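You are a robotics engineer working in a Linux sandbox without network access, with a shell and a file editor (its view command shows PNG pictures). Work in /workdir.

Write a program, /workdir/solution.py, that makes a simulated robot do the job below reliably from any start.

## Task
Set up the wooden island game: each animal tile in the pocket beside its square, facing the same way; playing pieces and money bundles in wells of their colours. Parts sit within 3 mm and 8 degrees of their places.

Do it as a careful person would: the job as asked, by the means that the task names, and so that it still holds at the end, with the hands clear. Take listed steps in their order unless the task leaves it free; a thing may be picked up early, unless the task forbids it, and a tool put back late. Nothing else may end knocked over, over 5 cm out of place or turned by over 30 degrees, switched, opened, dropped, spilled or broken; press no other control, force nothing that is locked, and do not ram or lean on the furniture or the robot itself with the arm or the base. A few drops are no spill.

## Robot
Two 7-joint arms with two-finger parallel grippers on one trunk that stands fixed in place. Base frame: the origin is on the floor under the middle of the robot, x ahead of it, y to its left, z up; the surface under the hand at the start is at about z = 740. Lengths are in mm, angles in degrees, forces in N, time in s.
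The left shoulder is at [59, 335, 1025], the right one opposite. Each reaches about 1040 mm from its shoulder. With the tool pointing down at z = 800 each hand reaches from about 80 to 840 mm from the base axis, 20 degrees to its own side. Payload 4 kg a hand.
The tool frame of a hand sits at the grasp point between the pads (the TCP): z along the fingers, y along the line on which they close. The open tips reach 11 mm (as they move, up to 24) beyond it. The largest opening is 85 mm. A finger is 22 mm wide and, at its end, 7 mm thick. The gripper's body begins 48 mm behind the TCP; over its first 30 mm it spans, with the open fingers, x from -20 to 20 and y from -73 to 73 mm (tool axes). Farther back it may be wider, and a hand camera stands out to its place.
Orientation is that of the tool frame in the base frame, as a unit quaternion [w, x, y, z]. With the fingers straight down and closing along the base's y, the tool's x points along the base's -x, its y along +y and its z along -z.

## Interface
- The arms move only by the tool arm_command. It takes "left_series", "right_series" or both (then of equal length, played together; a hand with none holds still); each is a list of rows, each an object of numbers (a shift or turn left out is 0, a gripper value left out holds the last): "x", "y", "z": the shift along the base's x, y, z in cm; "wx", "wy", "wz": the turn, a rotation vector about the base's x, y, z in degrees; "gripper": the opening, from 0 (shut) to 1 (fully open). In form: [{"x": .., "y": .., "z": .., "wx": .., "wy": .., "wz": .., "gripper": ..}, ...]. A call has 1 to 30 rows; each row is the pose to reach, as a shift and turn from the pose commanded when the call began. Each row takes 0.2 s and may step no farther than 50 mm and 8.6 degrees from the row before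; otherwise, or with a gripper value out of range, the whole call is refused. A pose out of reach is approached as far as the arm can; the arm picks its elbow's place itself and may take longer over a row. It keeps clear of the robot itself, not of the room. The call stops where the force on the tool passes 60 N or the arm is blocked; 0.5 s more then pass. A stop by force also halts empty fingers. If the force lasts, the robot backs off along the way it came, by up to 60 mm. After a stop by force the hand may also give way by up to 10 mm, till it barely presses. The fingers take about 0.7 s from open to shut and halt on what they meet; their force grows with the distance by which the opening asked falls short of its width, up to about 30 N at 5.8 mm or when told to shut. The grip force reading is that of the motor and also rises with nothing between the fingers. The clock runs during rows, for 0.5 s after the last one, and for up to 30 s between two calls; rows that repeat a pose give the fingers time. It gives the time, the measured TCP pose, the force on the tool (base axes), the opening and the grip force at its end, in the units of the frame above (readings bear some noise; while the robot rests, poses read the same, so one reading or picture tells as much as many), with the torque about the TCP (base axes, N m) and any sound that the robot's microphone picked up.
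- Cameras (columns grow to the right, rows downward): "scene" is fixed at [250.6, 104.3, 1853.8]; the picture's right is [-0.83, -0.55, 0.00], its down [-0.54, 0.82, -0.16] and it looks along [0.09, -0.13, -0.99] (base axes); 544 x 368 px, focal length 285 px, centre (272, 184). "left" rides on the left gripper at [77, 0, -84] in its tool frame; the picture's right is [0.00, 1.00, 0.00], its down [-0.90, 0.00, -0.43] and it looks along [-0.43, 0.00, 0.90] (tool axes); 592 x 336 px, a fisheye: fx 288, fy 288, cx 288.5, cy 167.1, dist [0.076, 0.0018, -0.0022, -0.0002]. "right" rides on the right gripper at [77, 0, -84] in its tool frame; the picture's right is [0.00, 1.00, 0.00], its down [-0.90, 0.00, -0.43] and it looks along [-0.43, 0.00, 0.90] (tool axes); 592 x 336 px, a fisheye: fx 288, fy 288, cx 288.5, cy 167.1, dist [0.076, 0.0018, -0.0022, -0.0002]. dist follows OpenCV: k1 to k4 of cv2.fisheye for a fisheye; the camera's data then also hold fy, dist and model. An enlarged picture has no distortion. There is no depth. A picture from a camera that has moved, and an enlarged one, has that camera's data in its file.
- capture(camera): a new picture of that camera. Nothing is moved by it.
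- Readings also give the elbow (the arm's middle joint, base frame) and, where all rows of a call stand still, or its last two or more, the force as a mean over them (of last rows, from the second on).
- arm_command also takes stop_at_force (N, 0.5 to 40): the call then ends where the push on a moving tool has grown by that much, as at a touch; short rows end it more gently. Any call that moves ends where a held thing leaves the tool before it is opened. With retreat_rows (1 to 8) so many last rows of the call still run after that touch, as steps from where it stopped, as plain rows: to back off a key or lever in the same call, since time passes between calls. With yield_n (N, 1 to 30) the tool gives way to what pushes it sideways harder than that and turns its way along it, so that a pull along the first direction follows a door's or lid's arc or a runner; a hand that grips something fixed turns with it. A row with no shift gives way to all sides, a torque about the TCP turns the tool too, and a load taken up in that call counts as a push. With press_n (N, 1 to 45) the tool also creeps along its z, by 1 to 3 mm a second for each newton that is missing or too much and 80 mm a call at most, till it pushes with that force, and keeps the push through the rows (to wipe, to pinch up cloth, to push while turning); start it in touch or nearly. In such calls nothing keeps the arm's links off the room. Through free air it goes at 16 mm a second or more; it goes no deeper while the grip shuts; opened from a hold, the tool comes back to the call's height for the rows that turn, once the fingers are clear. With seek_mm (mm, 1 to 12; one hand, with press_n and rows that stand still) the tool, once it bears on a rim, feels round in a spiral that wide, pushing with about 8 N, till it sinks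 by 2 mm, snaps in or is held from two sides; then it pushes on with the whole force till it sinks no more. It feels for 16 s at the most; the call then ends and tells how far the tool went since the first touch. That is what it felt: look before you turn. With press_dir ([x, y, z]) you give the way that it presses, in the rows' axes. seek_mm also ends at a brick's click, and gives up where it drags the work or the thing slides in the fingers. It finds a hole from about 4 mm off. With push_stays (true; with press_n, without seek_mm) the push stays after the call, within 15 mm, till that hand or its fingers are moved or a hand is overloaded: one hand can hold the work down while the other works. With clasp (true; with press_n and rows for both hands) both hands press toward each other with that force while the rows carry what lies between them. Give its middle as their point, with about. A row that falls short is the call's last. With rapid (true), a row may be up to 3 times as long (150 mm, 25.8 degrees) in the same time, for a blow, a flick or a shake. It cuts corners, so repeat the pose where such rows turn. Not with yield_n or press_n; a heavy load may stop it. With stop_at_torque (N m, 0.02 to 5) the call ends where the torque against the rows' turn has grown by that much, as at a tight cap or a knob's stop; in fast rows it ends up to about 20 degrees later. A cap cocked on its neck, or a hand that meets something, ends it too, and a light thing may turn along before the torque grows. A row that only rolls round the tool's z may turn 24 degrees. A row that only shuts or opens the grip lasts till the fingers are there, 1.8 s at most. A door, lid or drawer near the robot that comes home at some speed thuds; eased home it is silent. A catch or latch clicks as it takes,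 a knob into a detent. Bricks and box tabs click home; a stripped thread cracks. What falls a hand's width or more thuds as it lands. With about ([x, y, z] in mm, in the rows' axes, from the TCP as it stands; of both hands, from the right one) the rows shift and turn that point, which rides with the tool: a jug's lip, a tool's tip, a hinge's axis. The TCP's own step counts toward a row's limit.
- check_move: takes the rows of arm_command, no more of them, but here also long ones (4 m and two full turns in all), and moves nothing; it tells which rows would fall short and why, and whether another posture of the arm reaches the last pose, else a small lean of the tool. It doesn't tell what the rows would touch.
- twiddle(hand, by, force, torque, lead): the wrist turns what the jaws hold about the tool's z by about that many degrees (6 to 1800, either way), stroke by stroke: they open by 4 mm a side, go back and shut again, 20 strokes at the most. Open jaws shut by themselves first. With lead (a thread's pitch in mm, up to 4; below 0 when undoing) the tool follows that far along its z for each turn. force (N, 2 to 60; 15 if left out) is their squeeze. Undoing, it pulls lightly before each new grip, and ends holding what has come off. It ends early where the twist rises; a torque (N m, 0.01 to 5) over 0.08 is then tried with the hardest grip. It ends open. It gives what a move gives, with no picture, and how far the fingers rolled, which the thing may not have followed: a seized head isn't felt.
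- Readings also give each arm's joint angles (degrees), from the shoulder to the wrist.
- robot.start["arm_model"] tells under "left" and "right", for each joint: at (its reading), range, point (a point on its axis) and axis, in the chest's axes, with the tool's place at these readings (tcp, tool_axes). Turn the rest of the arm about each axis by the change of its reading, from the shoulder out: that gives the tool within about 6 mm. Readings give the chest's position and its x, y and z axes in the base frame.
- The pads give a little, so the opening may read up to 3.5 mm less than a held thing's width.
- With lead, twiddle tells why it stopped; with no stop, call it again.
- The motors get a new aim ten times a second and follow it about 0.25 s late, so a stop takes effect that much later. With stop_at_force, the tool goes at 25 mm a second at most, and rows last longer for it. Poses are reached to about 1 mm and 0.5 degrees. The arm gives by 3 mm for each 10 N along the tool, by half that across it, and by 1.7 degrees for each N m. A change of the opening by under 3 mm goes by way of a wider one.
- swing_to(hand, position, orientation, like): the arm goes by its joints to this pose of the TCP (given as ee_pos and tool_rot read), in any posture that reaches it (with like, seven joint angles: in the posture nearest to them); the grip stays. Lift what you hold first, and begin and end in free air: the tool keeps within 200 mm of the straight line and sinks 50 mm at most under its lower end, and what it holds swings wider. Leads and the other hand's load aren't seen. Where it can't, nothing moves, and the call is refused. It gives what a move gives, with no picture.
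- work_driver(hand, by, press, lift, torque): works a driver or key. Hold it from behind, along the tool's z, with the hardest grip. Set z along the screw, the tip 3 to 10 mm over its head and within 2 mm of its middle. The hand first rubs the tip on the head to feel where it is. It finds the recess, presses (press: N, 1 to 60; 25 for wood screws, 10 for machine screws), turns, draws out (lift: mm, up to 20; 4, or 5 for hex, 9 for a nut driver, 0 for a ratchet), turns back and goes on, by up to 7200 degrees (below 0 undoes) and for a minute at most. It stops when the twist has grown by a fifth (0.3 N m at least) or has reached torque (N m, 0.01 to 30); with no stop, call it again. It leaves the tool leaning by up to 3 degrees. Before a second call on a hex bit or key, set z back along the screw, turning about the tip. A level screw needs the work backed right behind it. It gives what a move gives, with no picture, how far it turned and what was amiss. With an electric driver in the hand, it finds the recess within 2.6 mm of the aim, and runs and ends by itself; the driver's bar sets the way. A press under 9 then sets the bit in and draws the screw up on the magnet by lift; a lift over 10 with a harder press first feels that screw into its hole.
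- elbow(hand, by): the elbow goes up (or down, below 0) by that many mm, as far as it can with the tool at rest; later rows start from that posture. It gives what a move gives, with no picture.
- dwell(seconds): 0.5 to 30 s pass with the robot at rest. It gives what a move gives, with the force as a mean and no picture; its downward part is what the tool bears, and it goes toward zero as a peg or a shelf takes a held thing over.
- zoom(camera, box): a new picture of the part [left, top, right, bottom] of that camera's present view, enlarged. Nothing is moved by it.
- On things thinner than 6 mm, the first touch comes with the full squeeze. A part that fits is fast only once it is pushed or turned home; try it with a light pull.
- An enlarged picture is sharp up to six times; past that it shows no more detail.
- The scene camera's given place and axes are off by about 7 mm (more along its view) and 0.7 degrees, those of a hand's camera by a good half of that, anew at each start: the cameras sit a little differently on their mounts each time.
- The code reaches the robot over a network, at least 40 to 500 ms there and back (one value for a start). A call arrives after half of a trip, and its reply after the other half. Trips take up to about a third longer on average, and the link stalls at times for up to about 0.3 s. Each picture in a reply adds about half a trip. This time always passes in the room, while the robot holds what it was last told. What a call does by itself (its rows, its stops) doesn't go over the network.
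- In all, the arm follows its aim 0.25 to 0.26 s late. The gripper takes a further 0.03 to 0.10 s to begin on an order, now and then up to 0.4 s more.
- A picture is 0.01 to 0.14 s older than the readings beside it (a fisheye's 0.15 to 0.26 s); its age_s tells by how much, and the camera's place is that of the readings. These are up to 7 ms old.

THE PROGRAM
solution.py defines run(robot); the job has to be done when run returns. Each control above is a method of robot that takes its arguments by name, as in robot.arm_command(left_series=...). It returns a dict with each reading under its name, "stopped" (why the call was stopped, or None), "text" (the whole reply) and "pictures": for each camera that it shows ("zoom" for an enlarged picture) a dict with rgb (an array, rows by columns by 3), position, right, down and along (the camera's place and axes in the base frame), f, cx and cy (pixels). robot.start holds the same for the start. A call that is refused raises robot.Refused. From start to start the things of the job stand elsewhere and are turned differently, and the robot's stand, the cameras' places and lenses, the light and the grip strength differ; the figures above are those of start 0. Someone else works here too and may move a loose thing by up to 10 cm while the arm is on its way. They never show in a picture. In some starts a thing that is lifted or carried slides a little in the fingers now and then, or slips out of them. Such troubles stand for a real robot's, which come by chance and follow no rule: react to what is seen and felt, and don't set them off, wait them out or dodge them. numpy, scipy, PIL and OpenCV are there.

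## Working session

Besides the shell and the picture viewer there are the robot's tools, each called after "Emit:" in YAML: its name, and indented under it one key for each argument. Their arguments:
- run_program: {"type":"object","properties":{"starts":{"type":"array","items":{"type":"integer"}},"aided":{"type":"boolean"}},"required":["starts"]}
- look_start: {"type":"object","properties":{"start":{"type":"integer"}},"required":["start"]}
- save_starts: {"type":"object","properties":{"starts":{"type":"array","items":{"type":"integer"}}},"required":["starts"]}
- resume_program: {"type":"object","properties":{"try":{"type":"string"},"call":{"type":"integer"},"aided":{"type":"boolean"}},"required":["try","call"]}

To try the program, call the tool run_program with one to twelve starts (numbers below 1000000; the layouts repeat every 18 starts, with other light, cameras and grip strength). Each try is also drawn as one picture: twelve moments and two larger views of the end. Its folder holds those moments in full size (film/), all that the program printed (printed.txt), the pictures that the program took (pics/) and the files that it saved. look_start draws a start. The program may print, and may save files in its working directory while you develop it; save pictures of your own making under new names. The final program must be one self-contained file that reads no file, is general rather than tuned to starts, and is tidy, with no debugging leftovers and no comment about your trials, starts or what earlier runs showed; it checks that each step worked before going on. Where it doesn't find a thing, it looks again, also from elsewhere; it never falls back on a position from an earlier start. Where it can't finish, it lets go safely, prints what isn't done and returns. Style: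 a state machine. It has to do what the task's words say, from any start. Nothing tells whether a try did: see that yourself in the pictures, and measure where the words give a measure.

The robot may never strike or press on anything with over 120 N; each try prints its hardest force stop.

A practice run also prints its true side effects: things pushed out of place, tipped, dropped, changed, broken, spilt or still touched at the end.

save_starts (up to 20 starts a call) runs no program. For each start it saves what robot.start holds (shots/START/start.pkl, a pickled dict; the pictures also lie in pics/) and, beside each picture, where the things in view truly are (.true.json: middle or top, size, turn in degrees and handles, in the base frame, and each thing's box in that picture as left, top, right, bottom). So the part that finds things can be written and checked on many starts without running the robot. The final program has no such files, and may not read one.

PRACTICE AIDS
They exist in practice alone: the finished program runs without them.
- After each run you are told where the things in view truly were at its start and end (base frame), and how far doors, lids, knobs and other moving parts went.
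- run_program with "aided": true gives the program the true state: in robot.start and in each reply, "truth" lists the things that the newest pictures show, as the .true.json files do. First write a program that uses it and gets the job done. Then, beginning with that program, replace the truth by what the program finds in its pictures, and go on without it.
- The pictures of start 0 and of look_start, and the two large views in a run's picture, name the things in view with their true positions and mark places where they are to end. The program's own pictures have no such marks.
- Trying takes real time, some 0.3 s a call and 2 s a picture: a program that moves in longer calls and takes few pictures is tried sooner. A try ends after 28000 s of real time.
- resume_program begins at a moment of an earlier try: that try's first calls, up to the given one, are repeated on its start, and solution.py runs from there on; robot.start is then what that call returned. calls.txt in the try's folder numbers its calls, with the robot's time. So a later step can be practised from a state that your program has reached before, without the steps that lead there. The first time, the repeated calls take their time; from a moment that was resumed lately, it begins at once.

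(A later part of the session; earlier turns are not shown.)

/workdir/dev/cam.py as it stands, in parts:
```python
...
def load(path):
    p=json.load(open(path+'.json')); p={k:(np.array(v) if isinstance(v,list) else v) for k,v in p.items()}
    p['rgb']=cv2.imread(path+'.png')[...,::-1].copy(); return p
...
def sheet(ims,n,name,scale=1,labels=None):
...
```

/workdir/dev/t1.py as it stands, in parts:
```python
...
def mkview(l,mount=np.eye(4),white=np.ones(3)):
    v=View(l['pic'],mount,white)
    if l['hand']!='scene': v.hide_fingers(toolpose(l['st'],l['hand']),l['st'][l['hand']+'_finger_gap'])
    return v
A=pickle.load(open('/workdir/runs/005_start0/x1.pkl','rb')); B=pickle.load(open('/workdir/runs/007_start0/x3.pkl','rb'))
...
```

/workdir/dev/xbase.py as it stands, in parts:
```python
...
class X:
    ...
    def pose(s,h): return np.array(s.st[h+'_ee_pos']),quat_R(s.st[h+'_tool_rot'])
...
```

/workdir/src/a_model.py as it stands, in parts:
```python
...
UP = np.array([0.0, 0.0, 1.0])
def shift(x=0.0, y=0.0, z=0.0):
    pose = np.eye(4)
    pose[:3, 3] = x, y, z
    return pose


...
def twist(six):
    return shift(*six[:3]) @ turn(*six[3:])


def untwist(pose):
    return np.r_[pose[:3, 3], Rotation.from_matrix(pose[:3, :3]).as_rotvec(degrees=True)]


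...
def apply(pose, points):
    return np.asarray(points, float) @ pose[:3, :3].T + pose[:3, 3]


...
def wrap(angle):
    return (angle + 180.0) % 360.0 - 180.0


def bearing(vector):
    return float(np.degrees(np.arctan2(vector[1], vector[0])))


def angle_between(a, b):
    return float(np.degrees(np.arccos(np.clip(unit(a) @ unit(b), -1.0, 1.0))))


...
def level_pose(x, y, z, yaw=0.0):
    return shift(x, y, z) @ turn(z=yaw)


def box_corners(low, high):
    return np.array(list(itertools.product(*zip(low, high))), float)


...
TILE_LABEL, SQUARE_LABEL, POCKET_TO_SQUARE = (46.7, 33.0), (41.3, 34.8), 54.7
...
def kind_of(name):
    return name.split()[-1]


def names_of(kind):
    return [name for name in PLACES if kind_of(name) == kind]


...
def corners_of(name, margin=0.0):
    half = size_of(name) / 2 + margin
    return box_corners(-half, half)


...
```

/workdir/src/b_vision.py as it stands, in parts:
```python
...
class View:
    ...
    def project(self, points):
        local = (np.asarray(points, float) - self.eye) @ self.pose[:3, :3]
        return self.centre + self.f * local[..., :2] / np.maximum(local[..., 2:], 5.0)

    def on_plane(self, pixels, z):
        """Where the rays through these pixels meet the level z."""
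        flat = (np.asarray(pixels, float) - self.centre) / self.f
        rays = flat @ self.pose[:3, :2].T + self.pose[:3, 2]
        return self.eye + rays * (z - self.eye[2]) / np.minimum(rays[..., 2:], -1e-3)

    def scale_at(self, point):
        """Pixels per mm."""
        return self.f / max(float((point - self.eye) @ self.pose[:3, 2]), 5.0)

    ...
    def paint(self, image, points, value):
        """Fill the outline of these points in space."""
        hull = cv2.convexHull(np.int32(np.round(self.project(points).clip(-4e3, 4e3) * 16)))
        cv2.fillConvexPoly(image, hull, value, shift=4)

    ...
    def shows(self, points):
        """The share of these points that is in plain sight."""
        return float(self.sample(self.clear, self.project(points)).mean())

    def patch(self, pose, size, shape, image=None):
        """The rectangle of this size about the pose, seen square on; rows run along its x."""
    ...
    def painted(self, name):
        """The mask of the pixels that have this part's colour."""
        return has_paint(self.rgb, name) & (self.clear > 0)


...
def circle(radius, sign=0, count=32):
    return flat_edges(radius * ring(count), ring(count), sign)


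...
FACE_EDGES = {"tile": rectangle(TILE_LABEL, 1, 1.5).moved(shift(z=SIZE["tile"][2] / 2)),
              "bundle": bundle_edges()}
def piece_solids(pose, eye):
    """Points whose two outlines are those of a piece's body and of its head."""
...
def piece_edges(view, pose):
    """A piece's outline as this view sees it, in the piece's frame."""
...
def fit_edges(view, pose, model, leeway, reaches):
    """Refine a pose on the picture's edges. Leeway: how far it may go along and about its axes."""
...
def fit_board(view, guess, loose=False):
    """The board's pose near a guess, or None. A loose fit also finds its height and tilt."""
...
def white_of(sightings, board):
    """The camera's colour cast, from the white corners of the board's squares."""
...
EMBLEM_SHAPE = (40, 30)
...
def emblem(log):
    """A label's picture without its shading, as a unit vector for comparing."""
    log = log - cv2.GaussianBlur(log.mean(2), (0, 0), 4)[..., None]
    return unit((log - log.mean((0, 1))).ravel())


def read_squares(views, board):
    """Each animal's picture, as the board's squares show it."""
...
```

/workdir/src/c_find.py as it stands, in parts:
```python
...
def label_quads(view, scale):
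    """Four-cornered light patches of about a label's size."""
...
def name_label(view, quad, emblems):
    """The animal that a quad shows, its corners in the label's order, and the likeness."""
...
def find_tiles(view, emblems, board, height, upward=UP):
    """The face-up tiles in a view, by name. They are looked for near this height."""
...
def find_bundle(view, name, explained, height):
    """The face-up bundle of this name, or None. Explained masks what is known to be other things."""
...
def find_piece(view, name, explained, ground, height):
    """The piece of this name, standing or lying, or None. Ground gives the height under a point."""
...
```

View /tmp/b.png

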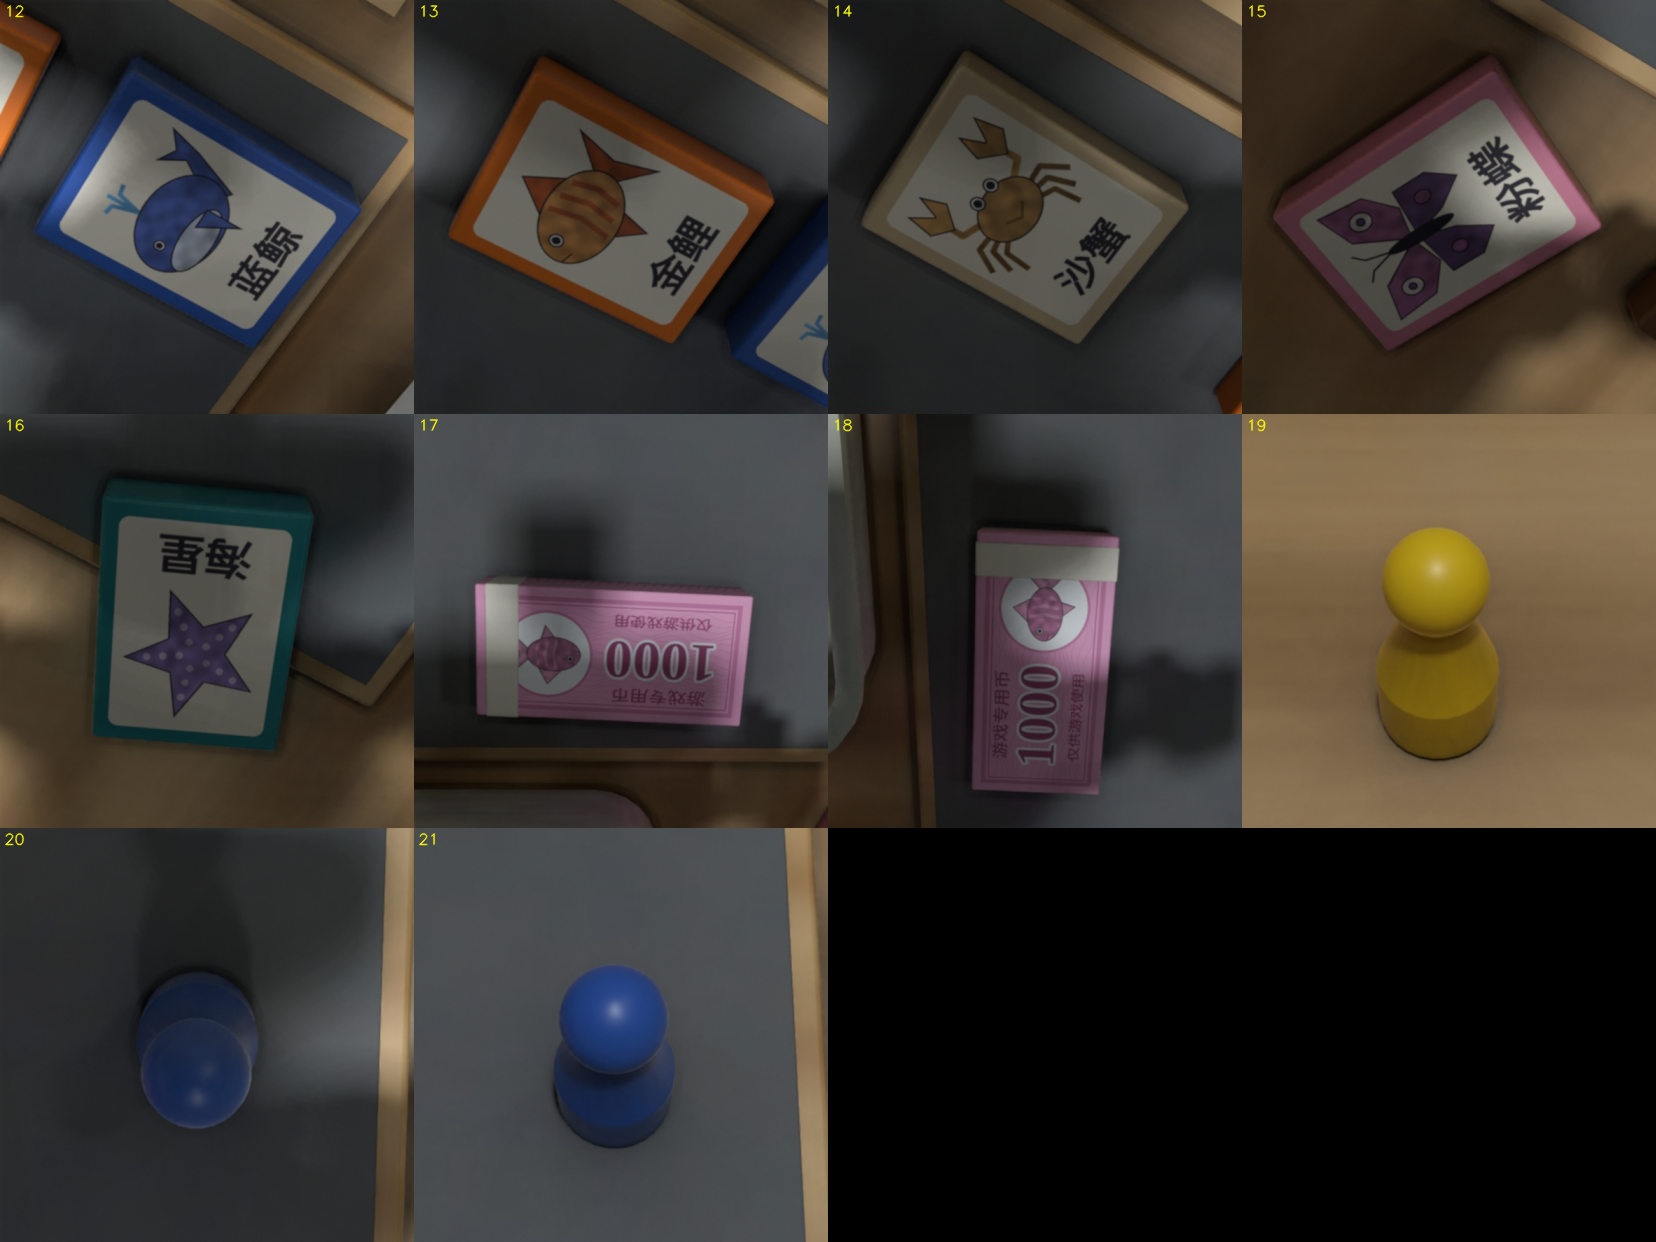

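```bash
cd /workdir/dev; cat > t3.py <<'E'
from t1 import *
m,b=pickle.load(open('cal0.pkl','rb'))
truth={t['name']:t for t in json.load(open('/workdir/shots/0/pics/000_scene.true.json'))['things']}
S=[]
for i in (10,11,8,9):
    v=mkview(B[i]); f=fit_board(v,b,True); print(f and f.support)
    if i>9 and f: S.append((v,f))
def cal_fixed(S,b):
    def errors(values):
        mount=twist(values[:6]); parts=[]
        for view, fit in S:
            points, across, target = fit.matches
            view.pose = view.given @ mount
            parts.append(np.sum(across * view.project(apply(b, points)), 1) - target)
        return np.concatenate(parts + [values[:6] / [5, 5, 5, 0.5, 0.5, 0.5]])
    return twist(least_squares(errors,np.zeros(6)).x)
ml=cal_fixed(S,b); print(untwist(ml)); wl=white_of(S,b)
SR=[(v,fit_board(v,b,True)) for v in (mkview(l,m) for l in A[:8])]
wr=white_of(SR,b); print(wl,wr)
M={'left':(ml,wl),'right':(m,wr)}
em=read_squares([mkview(l,*M['right']) for l in A[:8]],b); print(len(em))
pickle.dump((M,b,em),open('cal1.pkl','wb'))
ground=lambda p: 749 if abs(abs(p[1]-19.4)-313)<75 and abs(p[0]-463)<182 else 740
def show(n,f):
    p=f.pose[:3,3]; t=truth.get(n)
    print('   ',n,p,'yaw %.1f tilt %.1f sup %.2f seen %.2f'%(bearing(f.pose[:3,0]),angle_between(f.pose[:3,2],UP),f.support,f.seen), t and (p-t['centre'],round(wrap(bearing(f.pose[:3,0])-t['yaw']-90),1)))
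ims=[]
for tag,L in (('B',[(i,B[i]) for i in range(4,22)]),('A',[(i,A[i]) for i in list(range(0,4))+list(range(20,31))])):
  for i,l in L:
    v=mkview(l,*M[l['hand']]); t=time.time()
    T=find_tiles(v,em,b,758); t1=time.time()
    ex=np.zeros(v.clear.shape,np.uint8)
    v.paint(ex,apply(b,box_corners((-160,-220,-16),(160,220,0))),1)
    for n,f in T.items(): v.paint(ex,apply(f.pose,corners_of(n,1)),1)
    for n in names_of('bundle'):
        f=find_bundle(v,n,ex>0,763)
        if f: T[n]=f; v.paint(ex,apply(f.pose,corners_of(n,1)),1)
    t2=time.time()
    for n in names_of('piece'):
        f=find_piece(v,n,ex>0,ground,760)
        if f: T[n]=f
    print(tag,i,l['tag'],'%.1f %.1f %.1f'%(t1-t,t2-t1,time.time()-t2))
    im=np.uint8((v.rgb*200/np.percentile(v.rgb,99)).clip(0,255))
    for n,f in T.items():
        show(n,f)
        e=FACE_EDGES.get(kind_of(n)) or piece_edges(v,f.pose)
        for p in v.project(apply(f.pose,e.points)): cv2.circle(im,np.int32(p+.5),0,(0,255,0),1)
    ims.append(im)
sheet(ims[:8],4,'/tmp/a.png',0.8);sheet(ims[8:],6,'/tmp/b.png',0.55)
E
python3 t3.py
```

```text
0.9236593059936908
0.9432314410480349
0.8728813559322034
None
[ 2.01 -3.81  4.83 -0.22  0.   -0.05]
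[1.   1.01 1.  ] [1.05 1.   0.95]
12
B 4 survey 0.3 1.3 0.3
    red beetle tile [ 459.01 -422.85  750.85] yaw 20.8 tilt 2.2 sup 1.00 seen 1.00 (array([ 0.01, -0.85,  4.85]), -0.2)
    black hen tile [ 349.85 -429.53  751.79] yaw 113.4 tilt 1.9 sup 1.00 seen 1.00 (array([ 1.85, -1.53,  5.79]), 0.4)
    green money bundle [ 591.83 -263.25  755.82] yaw -117.7 tilt 0.7 sup 0.99 seen 0.97 None
B 5 survey 0.1 2.3 1.0
    green money bundle [ 591.57 -265.25  759.58] yaw -117.3 tilt 1.1 sup 1.00 seen 0.61 None
    purple money bundle [ 750.67 -275.8   744.63] yaw 73.1 tilt 1.5 sup 1.00 seen 1.00 None
B 6 survey 0.9 1.1 0.1
    yellow fish tile [ 515.29 -326.41  758.87] yaw -87.6 tilt 0.5 sup 1.00 seen 1.00 (array([-0.71,  1.59,  3.87]), 0.4)
    purple squid tile [ 474.86 -252.73  758.1 ] yaw 2.1 tilt 0.6 sup 1.00 seen 1.00 (array([-0.14,  0.27,  3.1 ]), 0.1)
    green turtle tile [ 395.53 -252.87  757.62] yaw 2.7 tilt 0.6 sup 1.00 seen 1.00 (array([0.53, 0.13, 2.62]), -0.3)
    green money bundle [ 591.13 -263.25  756.64] yaw -117.5 tilt 0.3 sup 0.99 seen 1.00 None
B 7 survey 0.5 5.7 0.5
    green money bundle [ 591.84 -262.84  759.35] yaw -117.6 tilt 0.9 sup 1.00 seen 0.76 None
    purple money bundle [ 749.99 -277.04  748.21] yaw 73.0 tilt 0.5 sup 1.00 seen 1.00 None
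    blue money bundle [676.78  48.46 748.65] yaw 109.7 tilt 0.2 sup 1.00 seen 1.00 None
B 8 survey 0.3 2.5 0.7
    black hen tile [469.83 309.32 802.76] yaw 1.4 tilt 35.8 sup 0.86 seen 1.00 (array([121.83, 737.32,  56.76]), -111.6)
    teal starfish tile [333.88 407.68 779.24] yaw 114.1 tilt 8.7 sup 0.95 seen 1.00 (array([ 7.88,  1.68, 24.24]), 0.1)
    brown snail tile [405.18 436.06 750.99] yaw 171.0 tilt 4.0 sup 1.00 seen 1.00 (array([1.18, 0.06, 4.99]), 0.0)
    pink money bundle [564.52 371.14 757.97] yaw -2.6 tilt 0.9 sup 0.95 seen 1.00 None
B 9 survey 0.2 1.3 0.6
    pink money bundle [566.08 370.84 758.74] yaw -2.3 tilt 1.3 sup 0.90 seen 1.00 None
B 10 survey 0.9 1.3 0.3
    black hen tile [469.62 276.83 802.85] yaw -5.1 tilt 31.9 sup 0.88 seen 1.00 (array([121.62, 704.83,  56.85]), -118.1)
B 11 survey 0.6 2.6 0.7
    blue money bundle [676.95  49.16 746.84] yaw 109.6 tilt 0.8 sup 1.00 seen 1.00 None
B 12 tile 0.4 0.5 0.2
    blue whale tile [314.8  292.76 755.06] yaw -2.1 tilt 0.1 sup 1.00 seen 1.00 (array([-0.2 , -0.24,  0.06]), -0.1)
B 13 tile 0.2 0.5 0.3
    orange carp tile [381.82 295.75 754.96] yaw 0.4 tilt 0.1 sup 1.00 seen 1.00 (array([-0.18, -0.25, -0.04]), 0.4)
B 14 tile 0.4 0.5 0.1
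    beige crab tile [474.6  292.94 755.02] yaw -3.1 tilt 0.0 sup 1.00 seen 1.00 (array([-0.4 , -0.06,  0.02]), -0.1)
B 15 tile 0.4 0.6 0.2
    pink moth tile [482.93 451.24 745.95] yaw 64.7 tilt 0.0 sup 1.00 seen 1.00 (array([-0.07,  0.24, -0.05]), -0.3)
B 16 tile 0.2 0.5 0.2
    teal starfish tile [326.03 405.94 754.89] yaw 114.3 tilt 0.0 sup 1.00 seen 1.00 (array([ 0.03, -0.06, -0.11]), 0.3)
B 17 bundle 0.4 1.7 0.1
    pink money bundle [564.88 371.33 755.69] yaw -2.4 tilt 0.4 sup 0.96 seen 1.00 None
B 18 bundle 0.5 1.7 0.1
    pink money bundle [565.31 370.44 755.76] yaw -2.6 tilt 0.2 sup 0.94 seen 1.00 None
B 19 piece 0.3 1.1 0.4
    yellow playing piece [750.63 254.66 760.48] yaw 0.0 tilt 0.0 sup 0.77 seen 1.00 (array([ 0.63, -0.34,  0.48]), 173.0)
B 20 piece 0.3 0.9 0.4
B 21 piece 0.3 1.0 0.6
A 0 cal 0.9 0.1 0.2
A 1 cal 0.5 1.4 0.1
A 2 cal 0.8 1.4 0.2
    blue money bundle [677.06  49.16 746.89] yaw 109.8 tilt 0.4 sup 0.97 seen 0.81 None
A 3 cal 0.8 1.4 0.1
    blue money bundle [677.15  49.38 747.3 ] yaw 109.8 tilt 0.4 sup 0.97 seen 1.00 None
A 20 bundle 0.2 1.6 0.1
    blue money bundle [676.97  49.5  746.97] yaw 109.6 tilt 0.4 sup 0.95 seen 1.00 None
A 21 bundle 0.1 1.7 0.1
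    blue money bundle [677.03  49.53 747.29] yaw 110.0 tilt 0.4 sup 0.89 seen 1.00 None
A 22 piece 0.3 1.0 0.7
A 23 piece 0.3 0.9 0.6
A 24 bundle 0.5 1.5 0.1
    green money bundle [ 591.56 -263.61  755.95] yaw -117.6 tilt 0.3 sup 0.97 seen 0.96 None
A 25 tile 0.3 0.5 0.2
A 26 tile 0.4 0.7 0.2
    green turtle tile [ 395.31 -253.78  755.16] yaw 2.6 tilt 0.0 sup 1.00 seen 1.00 (array([ 0.31, -0.78,  0.16]), -0.4)
A 27 tray 0.6 0.1 0.1
    green turtle tile [ 395.03 -254.    755.4 ] yaw 2.5 tilt 0.4 sup 1.00 seen 1.00 (array([ 0.03, -1.  ,  0.4 ]), -0.5)
A 28 bin 0.4 2.5 0.4
    red beetle tile [ 459.9  -422.15  750.81] yaw 20.7 tilt 2.0 sup 1.00 seen 1.00 (array([ 0.9 , -0.15,  4.81]), -0.3)
    black hen tile [ 349.98 -428.83  750.1 ] yaw 113.2 tilt 0.7 sup 1.00 seen 1.00 (array([ 1.98, -0.83,  4.1 ]), 0.2)
    green money bundle [ 590.95 -263.96  757.06] yaw -117.7 tilt 0.7 sup 1.00 seen 1.00 None
A 29 bin 0.2 2.5 1.0
    green turtle tile [ 397.78 -253.82  758.75] yaw 2.4 tilt 1.6 sup 1.00 seen 0.77 (array([ 2.78, -0.82,  3.75]), -0.6)
    green money bundle [ 591.06 -263.51  757.81] yaw -117.4 tilt 2.1 sup 1.00 seen 1.00 None
    purple money bundle [ 749.57 -276.91  748.12] yaw 72.9 tilt 0.2 sup 1.00 seen 1.00 None
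A 30 bin 0.2 0.1 0.9
```

View /tmp/a.png

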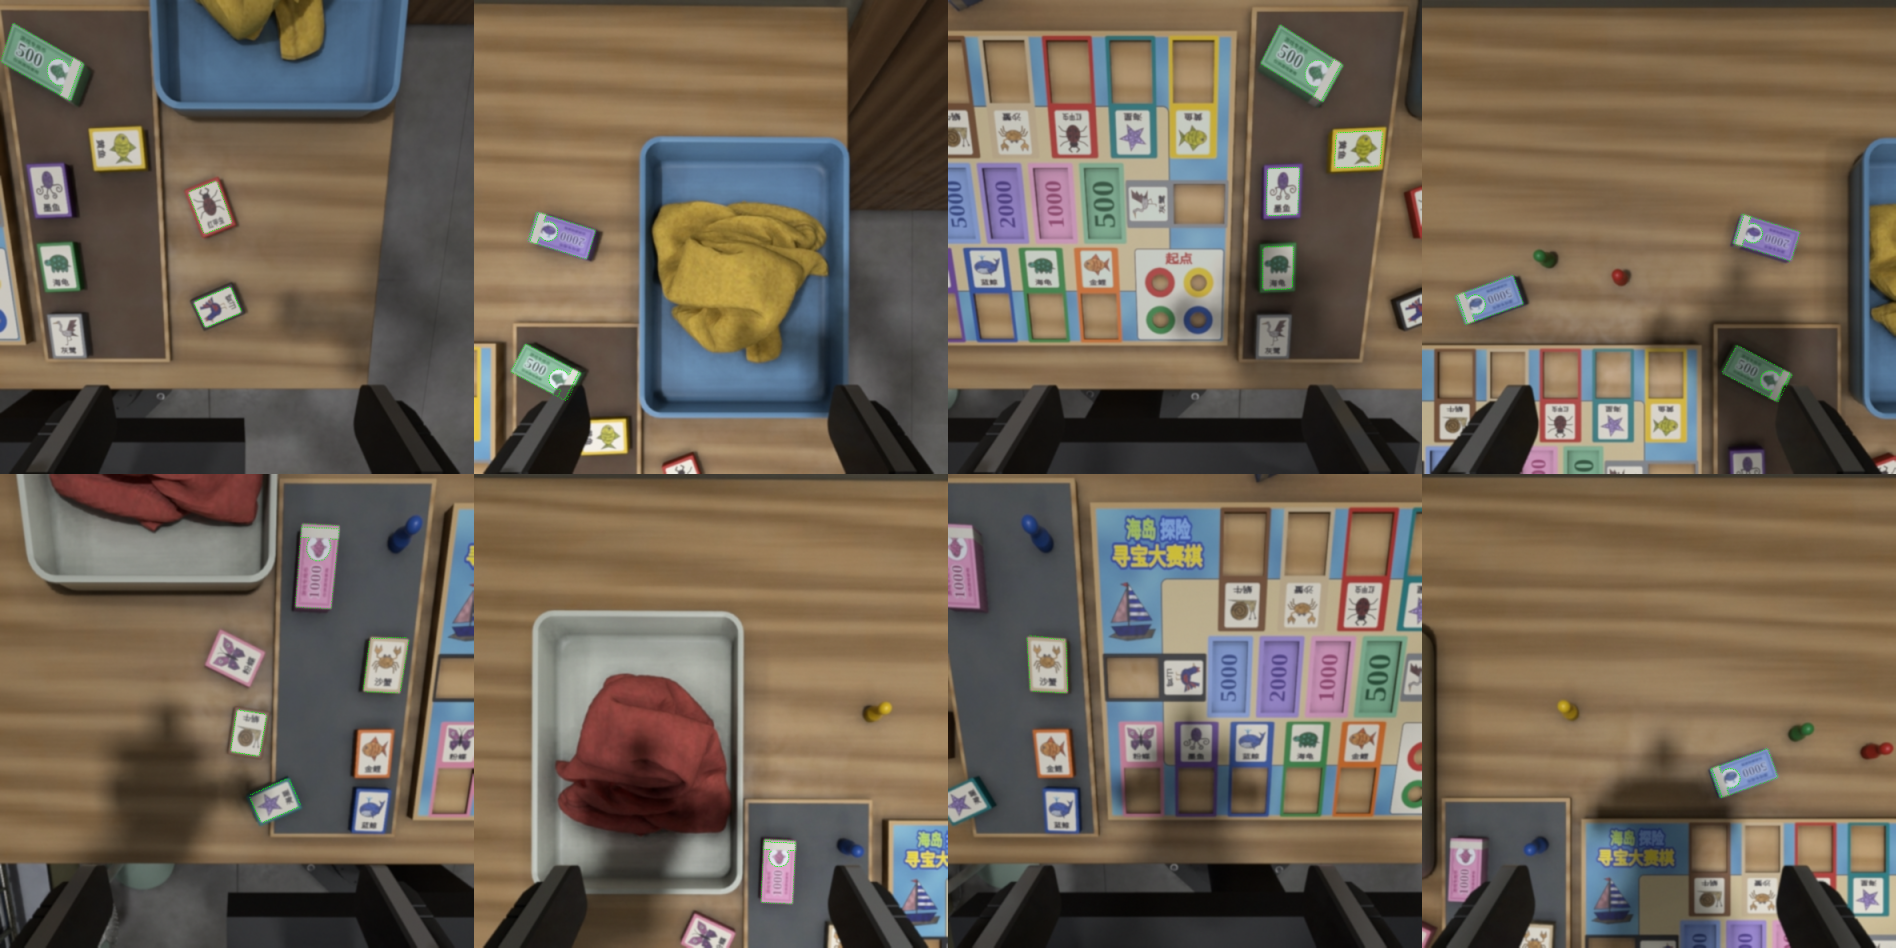

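View /tmp/b.png

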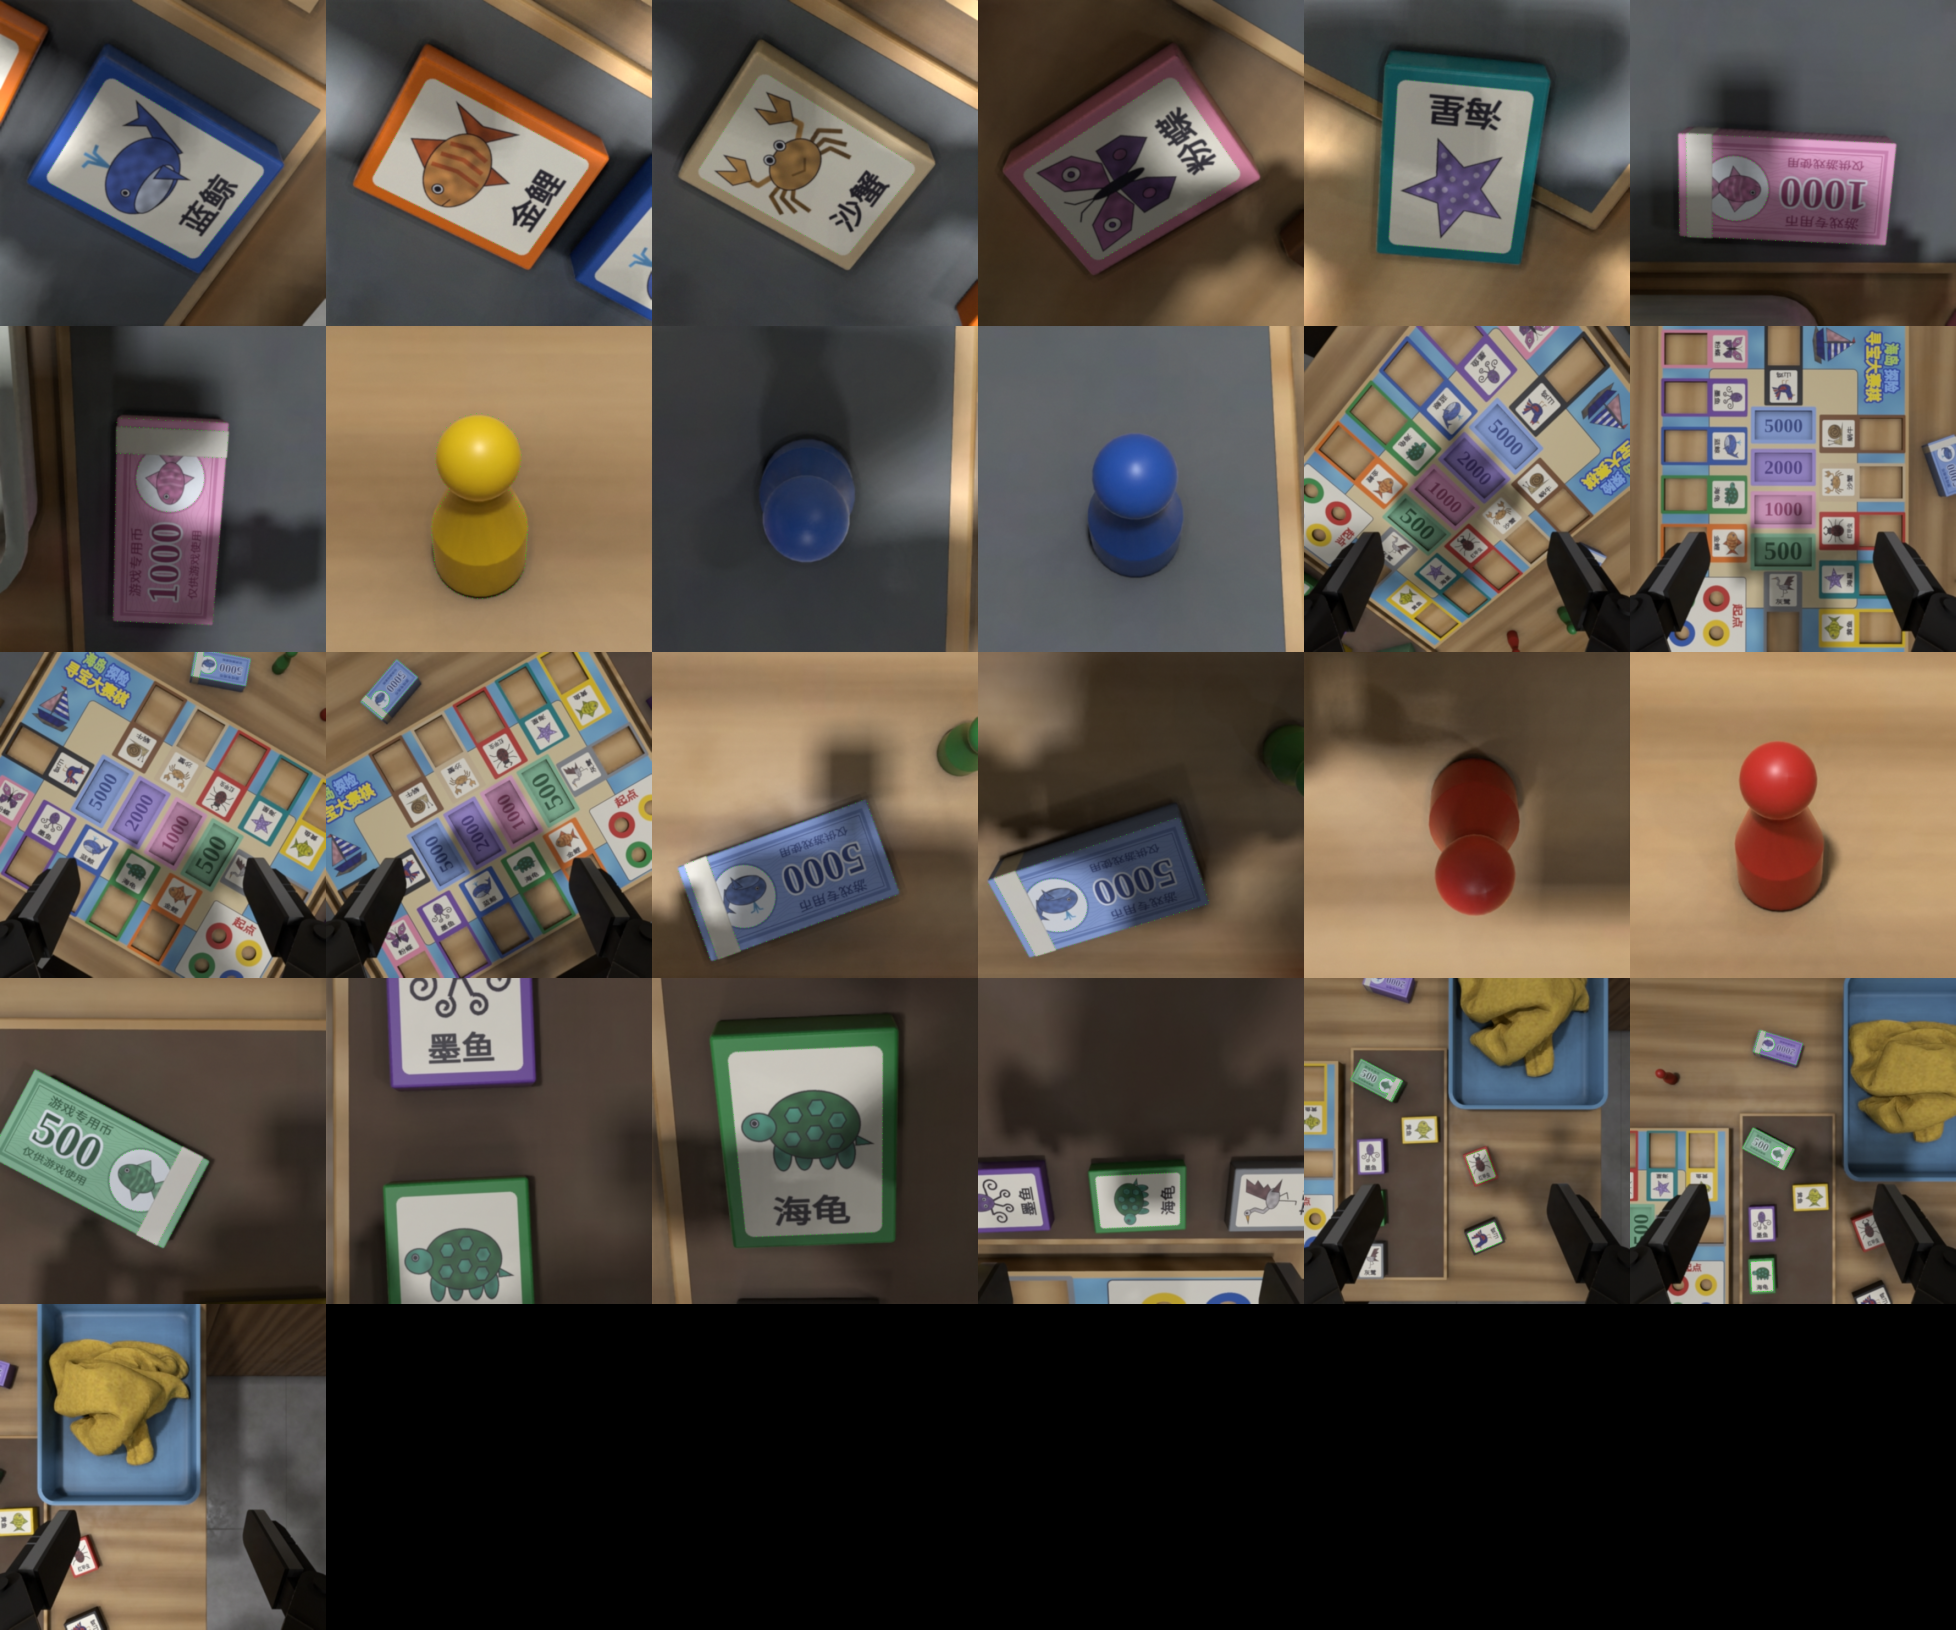

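```bash
cd /workdir/dev; cat > t4.py <<'E'
from t1 import *
M,b,em=pickle.load(open('cal1.pkl','rb'))
truth={t['name']:t for t in json.load(open('/workdir/shots/0/pics/000_scene.true.json'))['things']}
ims=[]
for i in (4,6,8,10):
    l=B[i]; v=mkview(l,*M[l['hand']]); s=v.scale_at(v.on_plane([296,296],758)); print(i,s)
    Q=label_quads(v,s); im=l['pic']['rgb'].copy()
    for q in Q: cv2.polylines(im,[np.int32(q*16)],True,(255,0,255),1,cv2.LINE_AA,4)
    ims.append(im)
    for n,t in truth.items():
        if kind_of(n)!='tile': continue
        P=level_pose(*t['centre'],t['yaw']+90); c=v.project(P[:3,3]+[0,0,6.5])
        if v.shows(apply(P,corners_of(n)))<1: continue
        e=emblem(v.patch(P@shift(z=6.5),np.array(TILE_LABEL)*1.08,EMBLEM_SHAPE))
        sc=sorted([(round(float(e@k),2),m.split()[1]) for m,k in em.items()])[::-1][:2]
        print(n,sc,[(lambda r:(r[0].split()[1],round(r[2],2)))(name_label(v,q,em)) for q in Q if np.linalg.norm(q.mean(0)-c)<10])
sheet(ims,2,'/tmp/a.png',1.5)
E
python3 t4.py
cat > t5.py <<'E'
from t1 import *
M,b,em=pickle.load(open('cal1.pkl','rb'))
truth={t['name']:t for t in json.load(open('/workdir/shots/0/pics/000_scene.true.json'))['things']}
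V=[(mkview(l,*M[l['hand']]),n) for l,n in ((B[19],'yellow'),(B[20],'blue'),(B[21],'blue'),(A[22],'red'),(A[23],'red'))]
ims=[]
for v,n in V:
    n+=' playing piece'; t=truth[n]; P=shift(t['centre'][0],t['centre'][1],t['foot_top_z'][0]+20.5); print(t)
    f=fit_edges(v,P,piece_edges,(9,9,.1,.1,.1,0),(2.5,1.5,.8,.5)); print(untwist(f.pose),f.support)
    im=np.uint8((v.rgb*200/np.percentile(v.rgb,99)).clip(0,255))
    for p in v.project(apply(f.pose,piece_edges(v,f.pose).points)): cv2.circle(im,np.int32(p+.5),1,(0,255,0),-1)
    ims.append(im); ims.append(np.uint8(v.painted(n))*255)
    hsv=cv2.cvtColor(v.rgb,cv2.COLOR_RGB2HSV); mk=np.zeros(v.clear.shape,np.uint8)
    for s in piece_solids(f.pose,v.eye): v.paint(mk,s,1)
    print(np.percentile(hsv[cv2.erode(mk,np.ones((9,9)))>0],[3,50,97],axis=0))
sheet(ims,4,'/tmp/b.png',0.8)
E
python3 t5.py
```

```text
4 1.1362136457415253
purple squid tile [(0.95, 'squid'), (0.66, 'starfish')] []
green turtle tile [(0.96, 'turtle'), (0.74, 'snail')] []
grey heron tile [(0.97, 'heron'), (0.62, 'hen')] []
yellow fish tile [(0.94, 'fish'), (0.89, 'carp')] [('snail', 0.67), ('snail', 0.67), ('snail', 0.66)]
red beetle tile [(0.97, 'beetle'), (0.7, 'snail')] [('beetle', 0.79), ('beetle', 0.81), ('beetle', 0.95)]
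black hen tile [(0.87, 'hen'), (0.64, 'starfish')] [('hen', 0.87), ('hen', 0.91), ('hen', 0.96)]
6 1.136229884733194
purple squid tile [(0.95, 'squid'), (0.67, 'starfish')] [('squid', 0.95)]
green turtle tile [(0.96, 'turtle'), (0.74, 'snail')] [('turtle', 0.62), ('turtle', 0.62), ('turtle', 0.96)]
grey heron tile [(0.97, 'heron'), (0.65, 'hen')] []
yellow fish tile [(0.98, 'fish'), (0.88, 'carp')] [('carp', 0.61), ('carp', 0.68), ('carp', 0.6), ('fish', 0.96)]
8 1.1441176860209716
pink moth tile [(0.96, 'moth'), (0.58, 'crab')] []
blue whale tile [(0.98, 'whale'), (0.75, 'starfish')] [('starfish', 0.71), ('starfish', 0.74)]
orange carp tile [(0.98, 'carp'), (0.89, 'fish')] []
teal starfish tile [(0.96, 'starfish'), (0.7, 'whale')] [('starfish', 0.85), ('starfish', 0.84)]
beige crab tile [(0.99, 'crab'), (0.57, 'moth')] [('hen', 0.72), ('hen', 0.73)]
brown snail tile [(0.97, 'snail'), (0.72, 'turtle')] [('snail', 0.86)]
10 1.1438181947506136
blue whale tile [(0.93, 'whale'), (0.73, 'starfish')] [('whale', 0.69), ('whale', 0.75), ('starfish', 0.66)]
orange carp tile [(0.92, 'carp'), (0.86, 'fish')] []
beige crab tile [(0.97, 'crab'), (0.55, 'moth')] [('hen', 0.74)]
{'name': 'yellow playing piece', 'centre': [750.0, 255.0, 760.0], 'size': [18.0, 18.0, 41.0], 'yaw': 97.0, 'tilt': 0, 'foot_top_z': [740.0, 781.0]}
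[750.63 254.66 760.48   0.01   0.     0.  ] 0.6885245901639344
[[ 38.52   0.69  74.98]
 [ 44.94   0.85 119.22]
 [ 48.76   0.88 181.24]]
{'name': 'blue playing piece', 'centre': [592.0, 289.0, 769.0], 'size': [18.0, 18.0, 41.0], 'yaw': 7.0, 'tilt': 0, 'foot_top_z': [749.0, 790.0]}
[592.53 288.51 769.44   0.02   0.3   -0.  ] 1.0
[[219.93   0.32  47.52]
 [222.66   0.58  67.97]
 [228.54   0.7   84.43]]
{'name': 'blue playing piece', 'centre': [592.0, 289.0, 769.0], 'size': [18.0, 18.0, 41.0], 'yaw': 7.0, 'tilt': 0, 'foot_top_z': [749.0, 790.0]}
[592.62 288.57 769.38   0.02  -0.29  -0.  ] 0.8316831683168316
[[220.75   0.35  44.14]
 [222.2    0.68  85.47]
 [227.76   0.75 141.67]]
{'name': 'red playing piece', 'centre': [703.0, -104.0, 760.0], 'size': [18.0, 18.0, 41.0], 'yaw': 54.0, 'tilt': 0, 'foot_top_z': [740.0, 781.0]}
[ 703.58 -104.18  760.43    0.02    0.05   -0.  ] 0.5826086956521739
[[  2.45   0.61  54.03]
 [  9.44   0.8   76.67]
 [ 16.29   0.89 126.65]]
{'name': 'red playing piece', 'centre': [703.0, -104.0, 760.0], 'size': [18.0, 18.0, 41.0], 'yaw': 54.0, 'tilt': 0, 'foot_top_z': [740.0, 781.0]}
[ 703.24 -104.52  760.42    0.01   -0.06    0.  ] 0.7580645161290323
[[  2.     0.62  75.44]
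 [  7.54   0.78 107.33]
 [ 15.99   0.82 162.12]]
```

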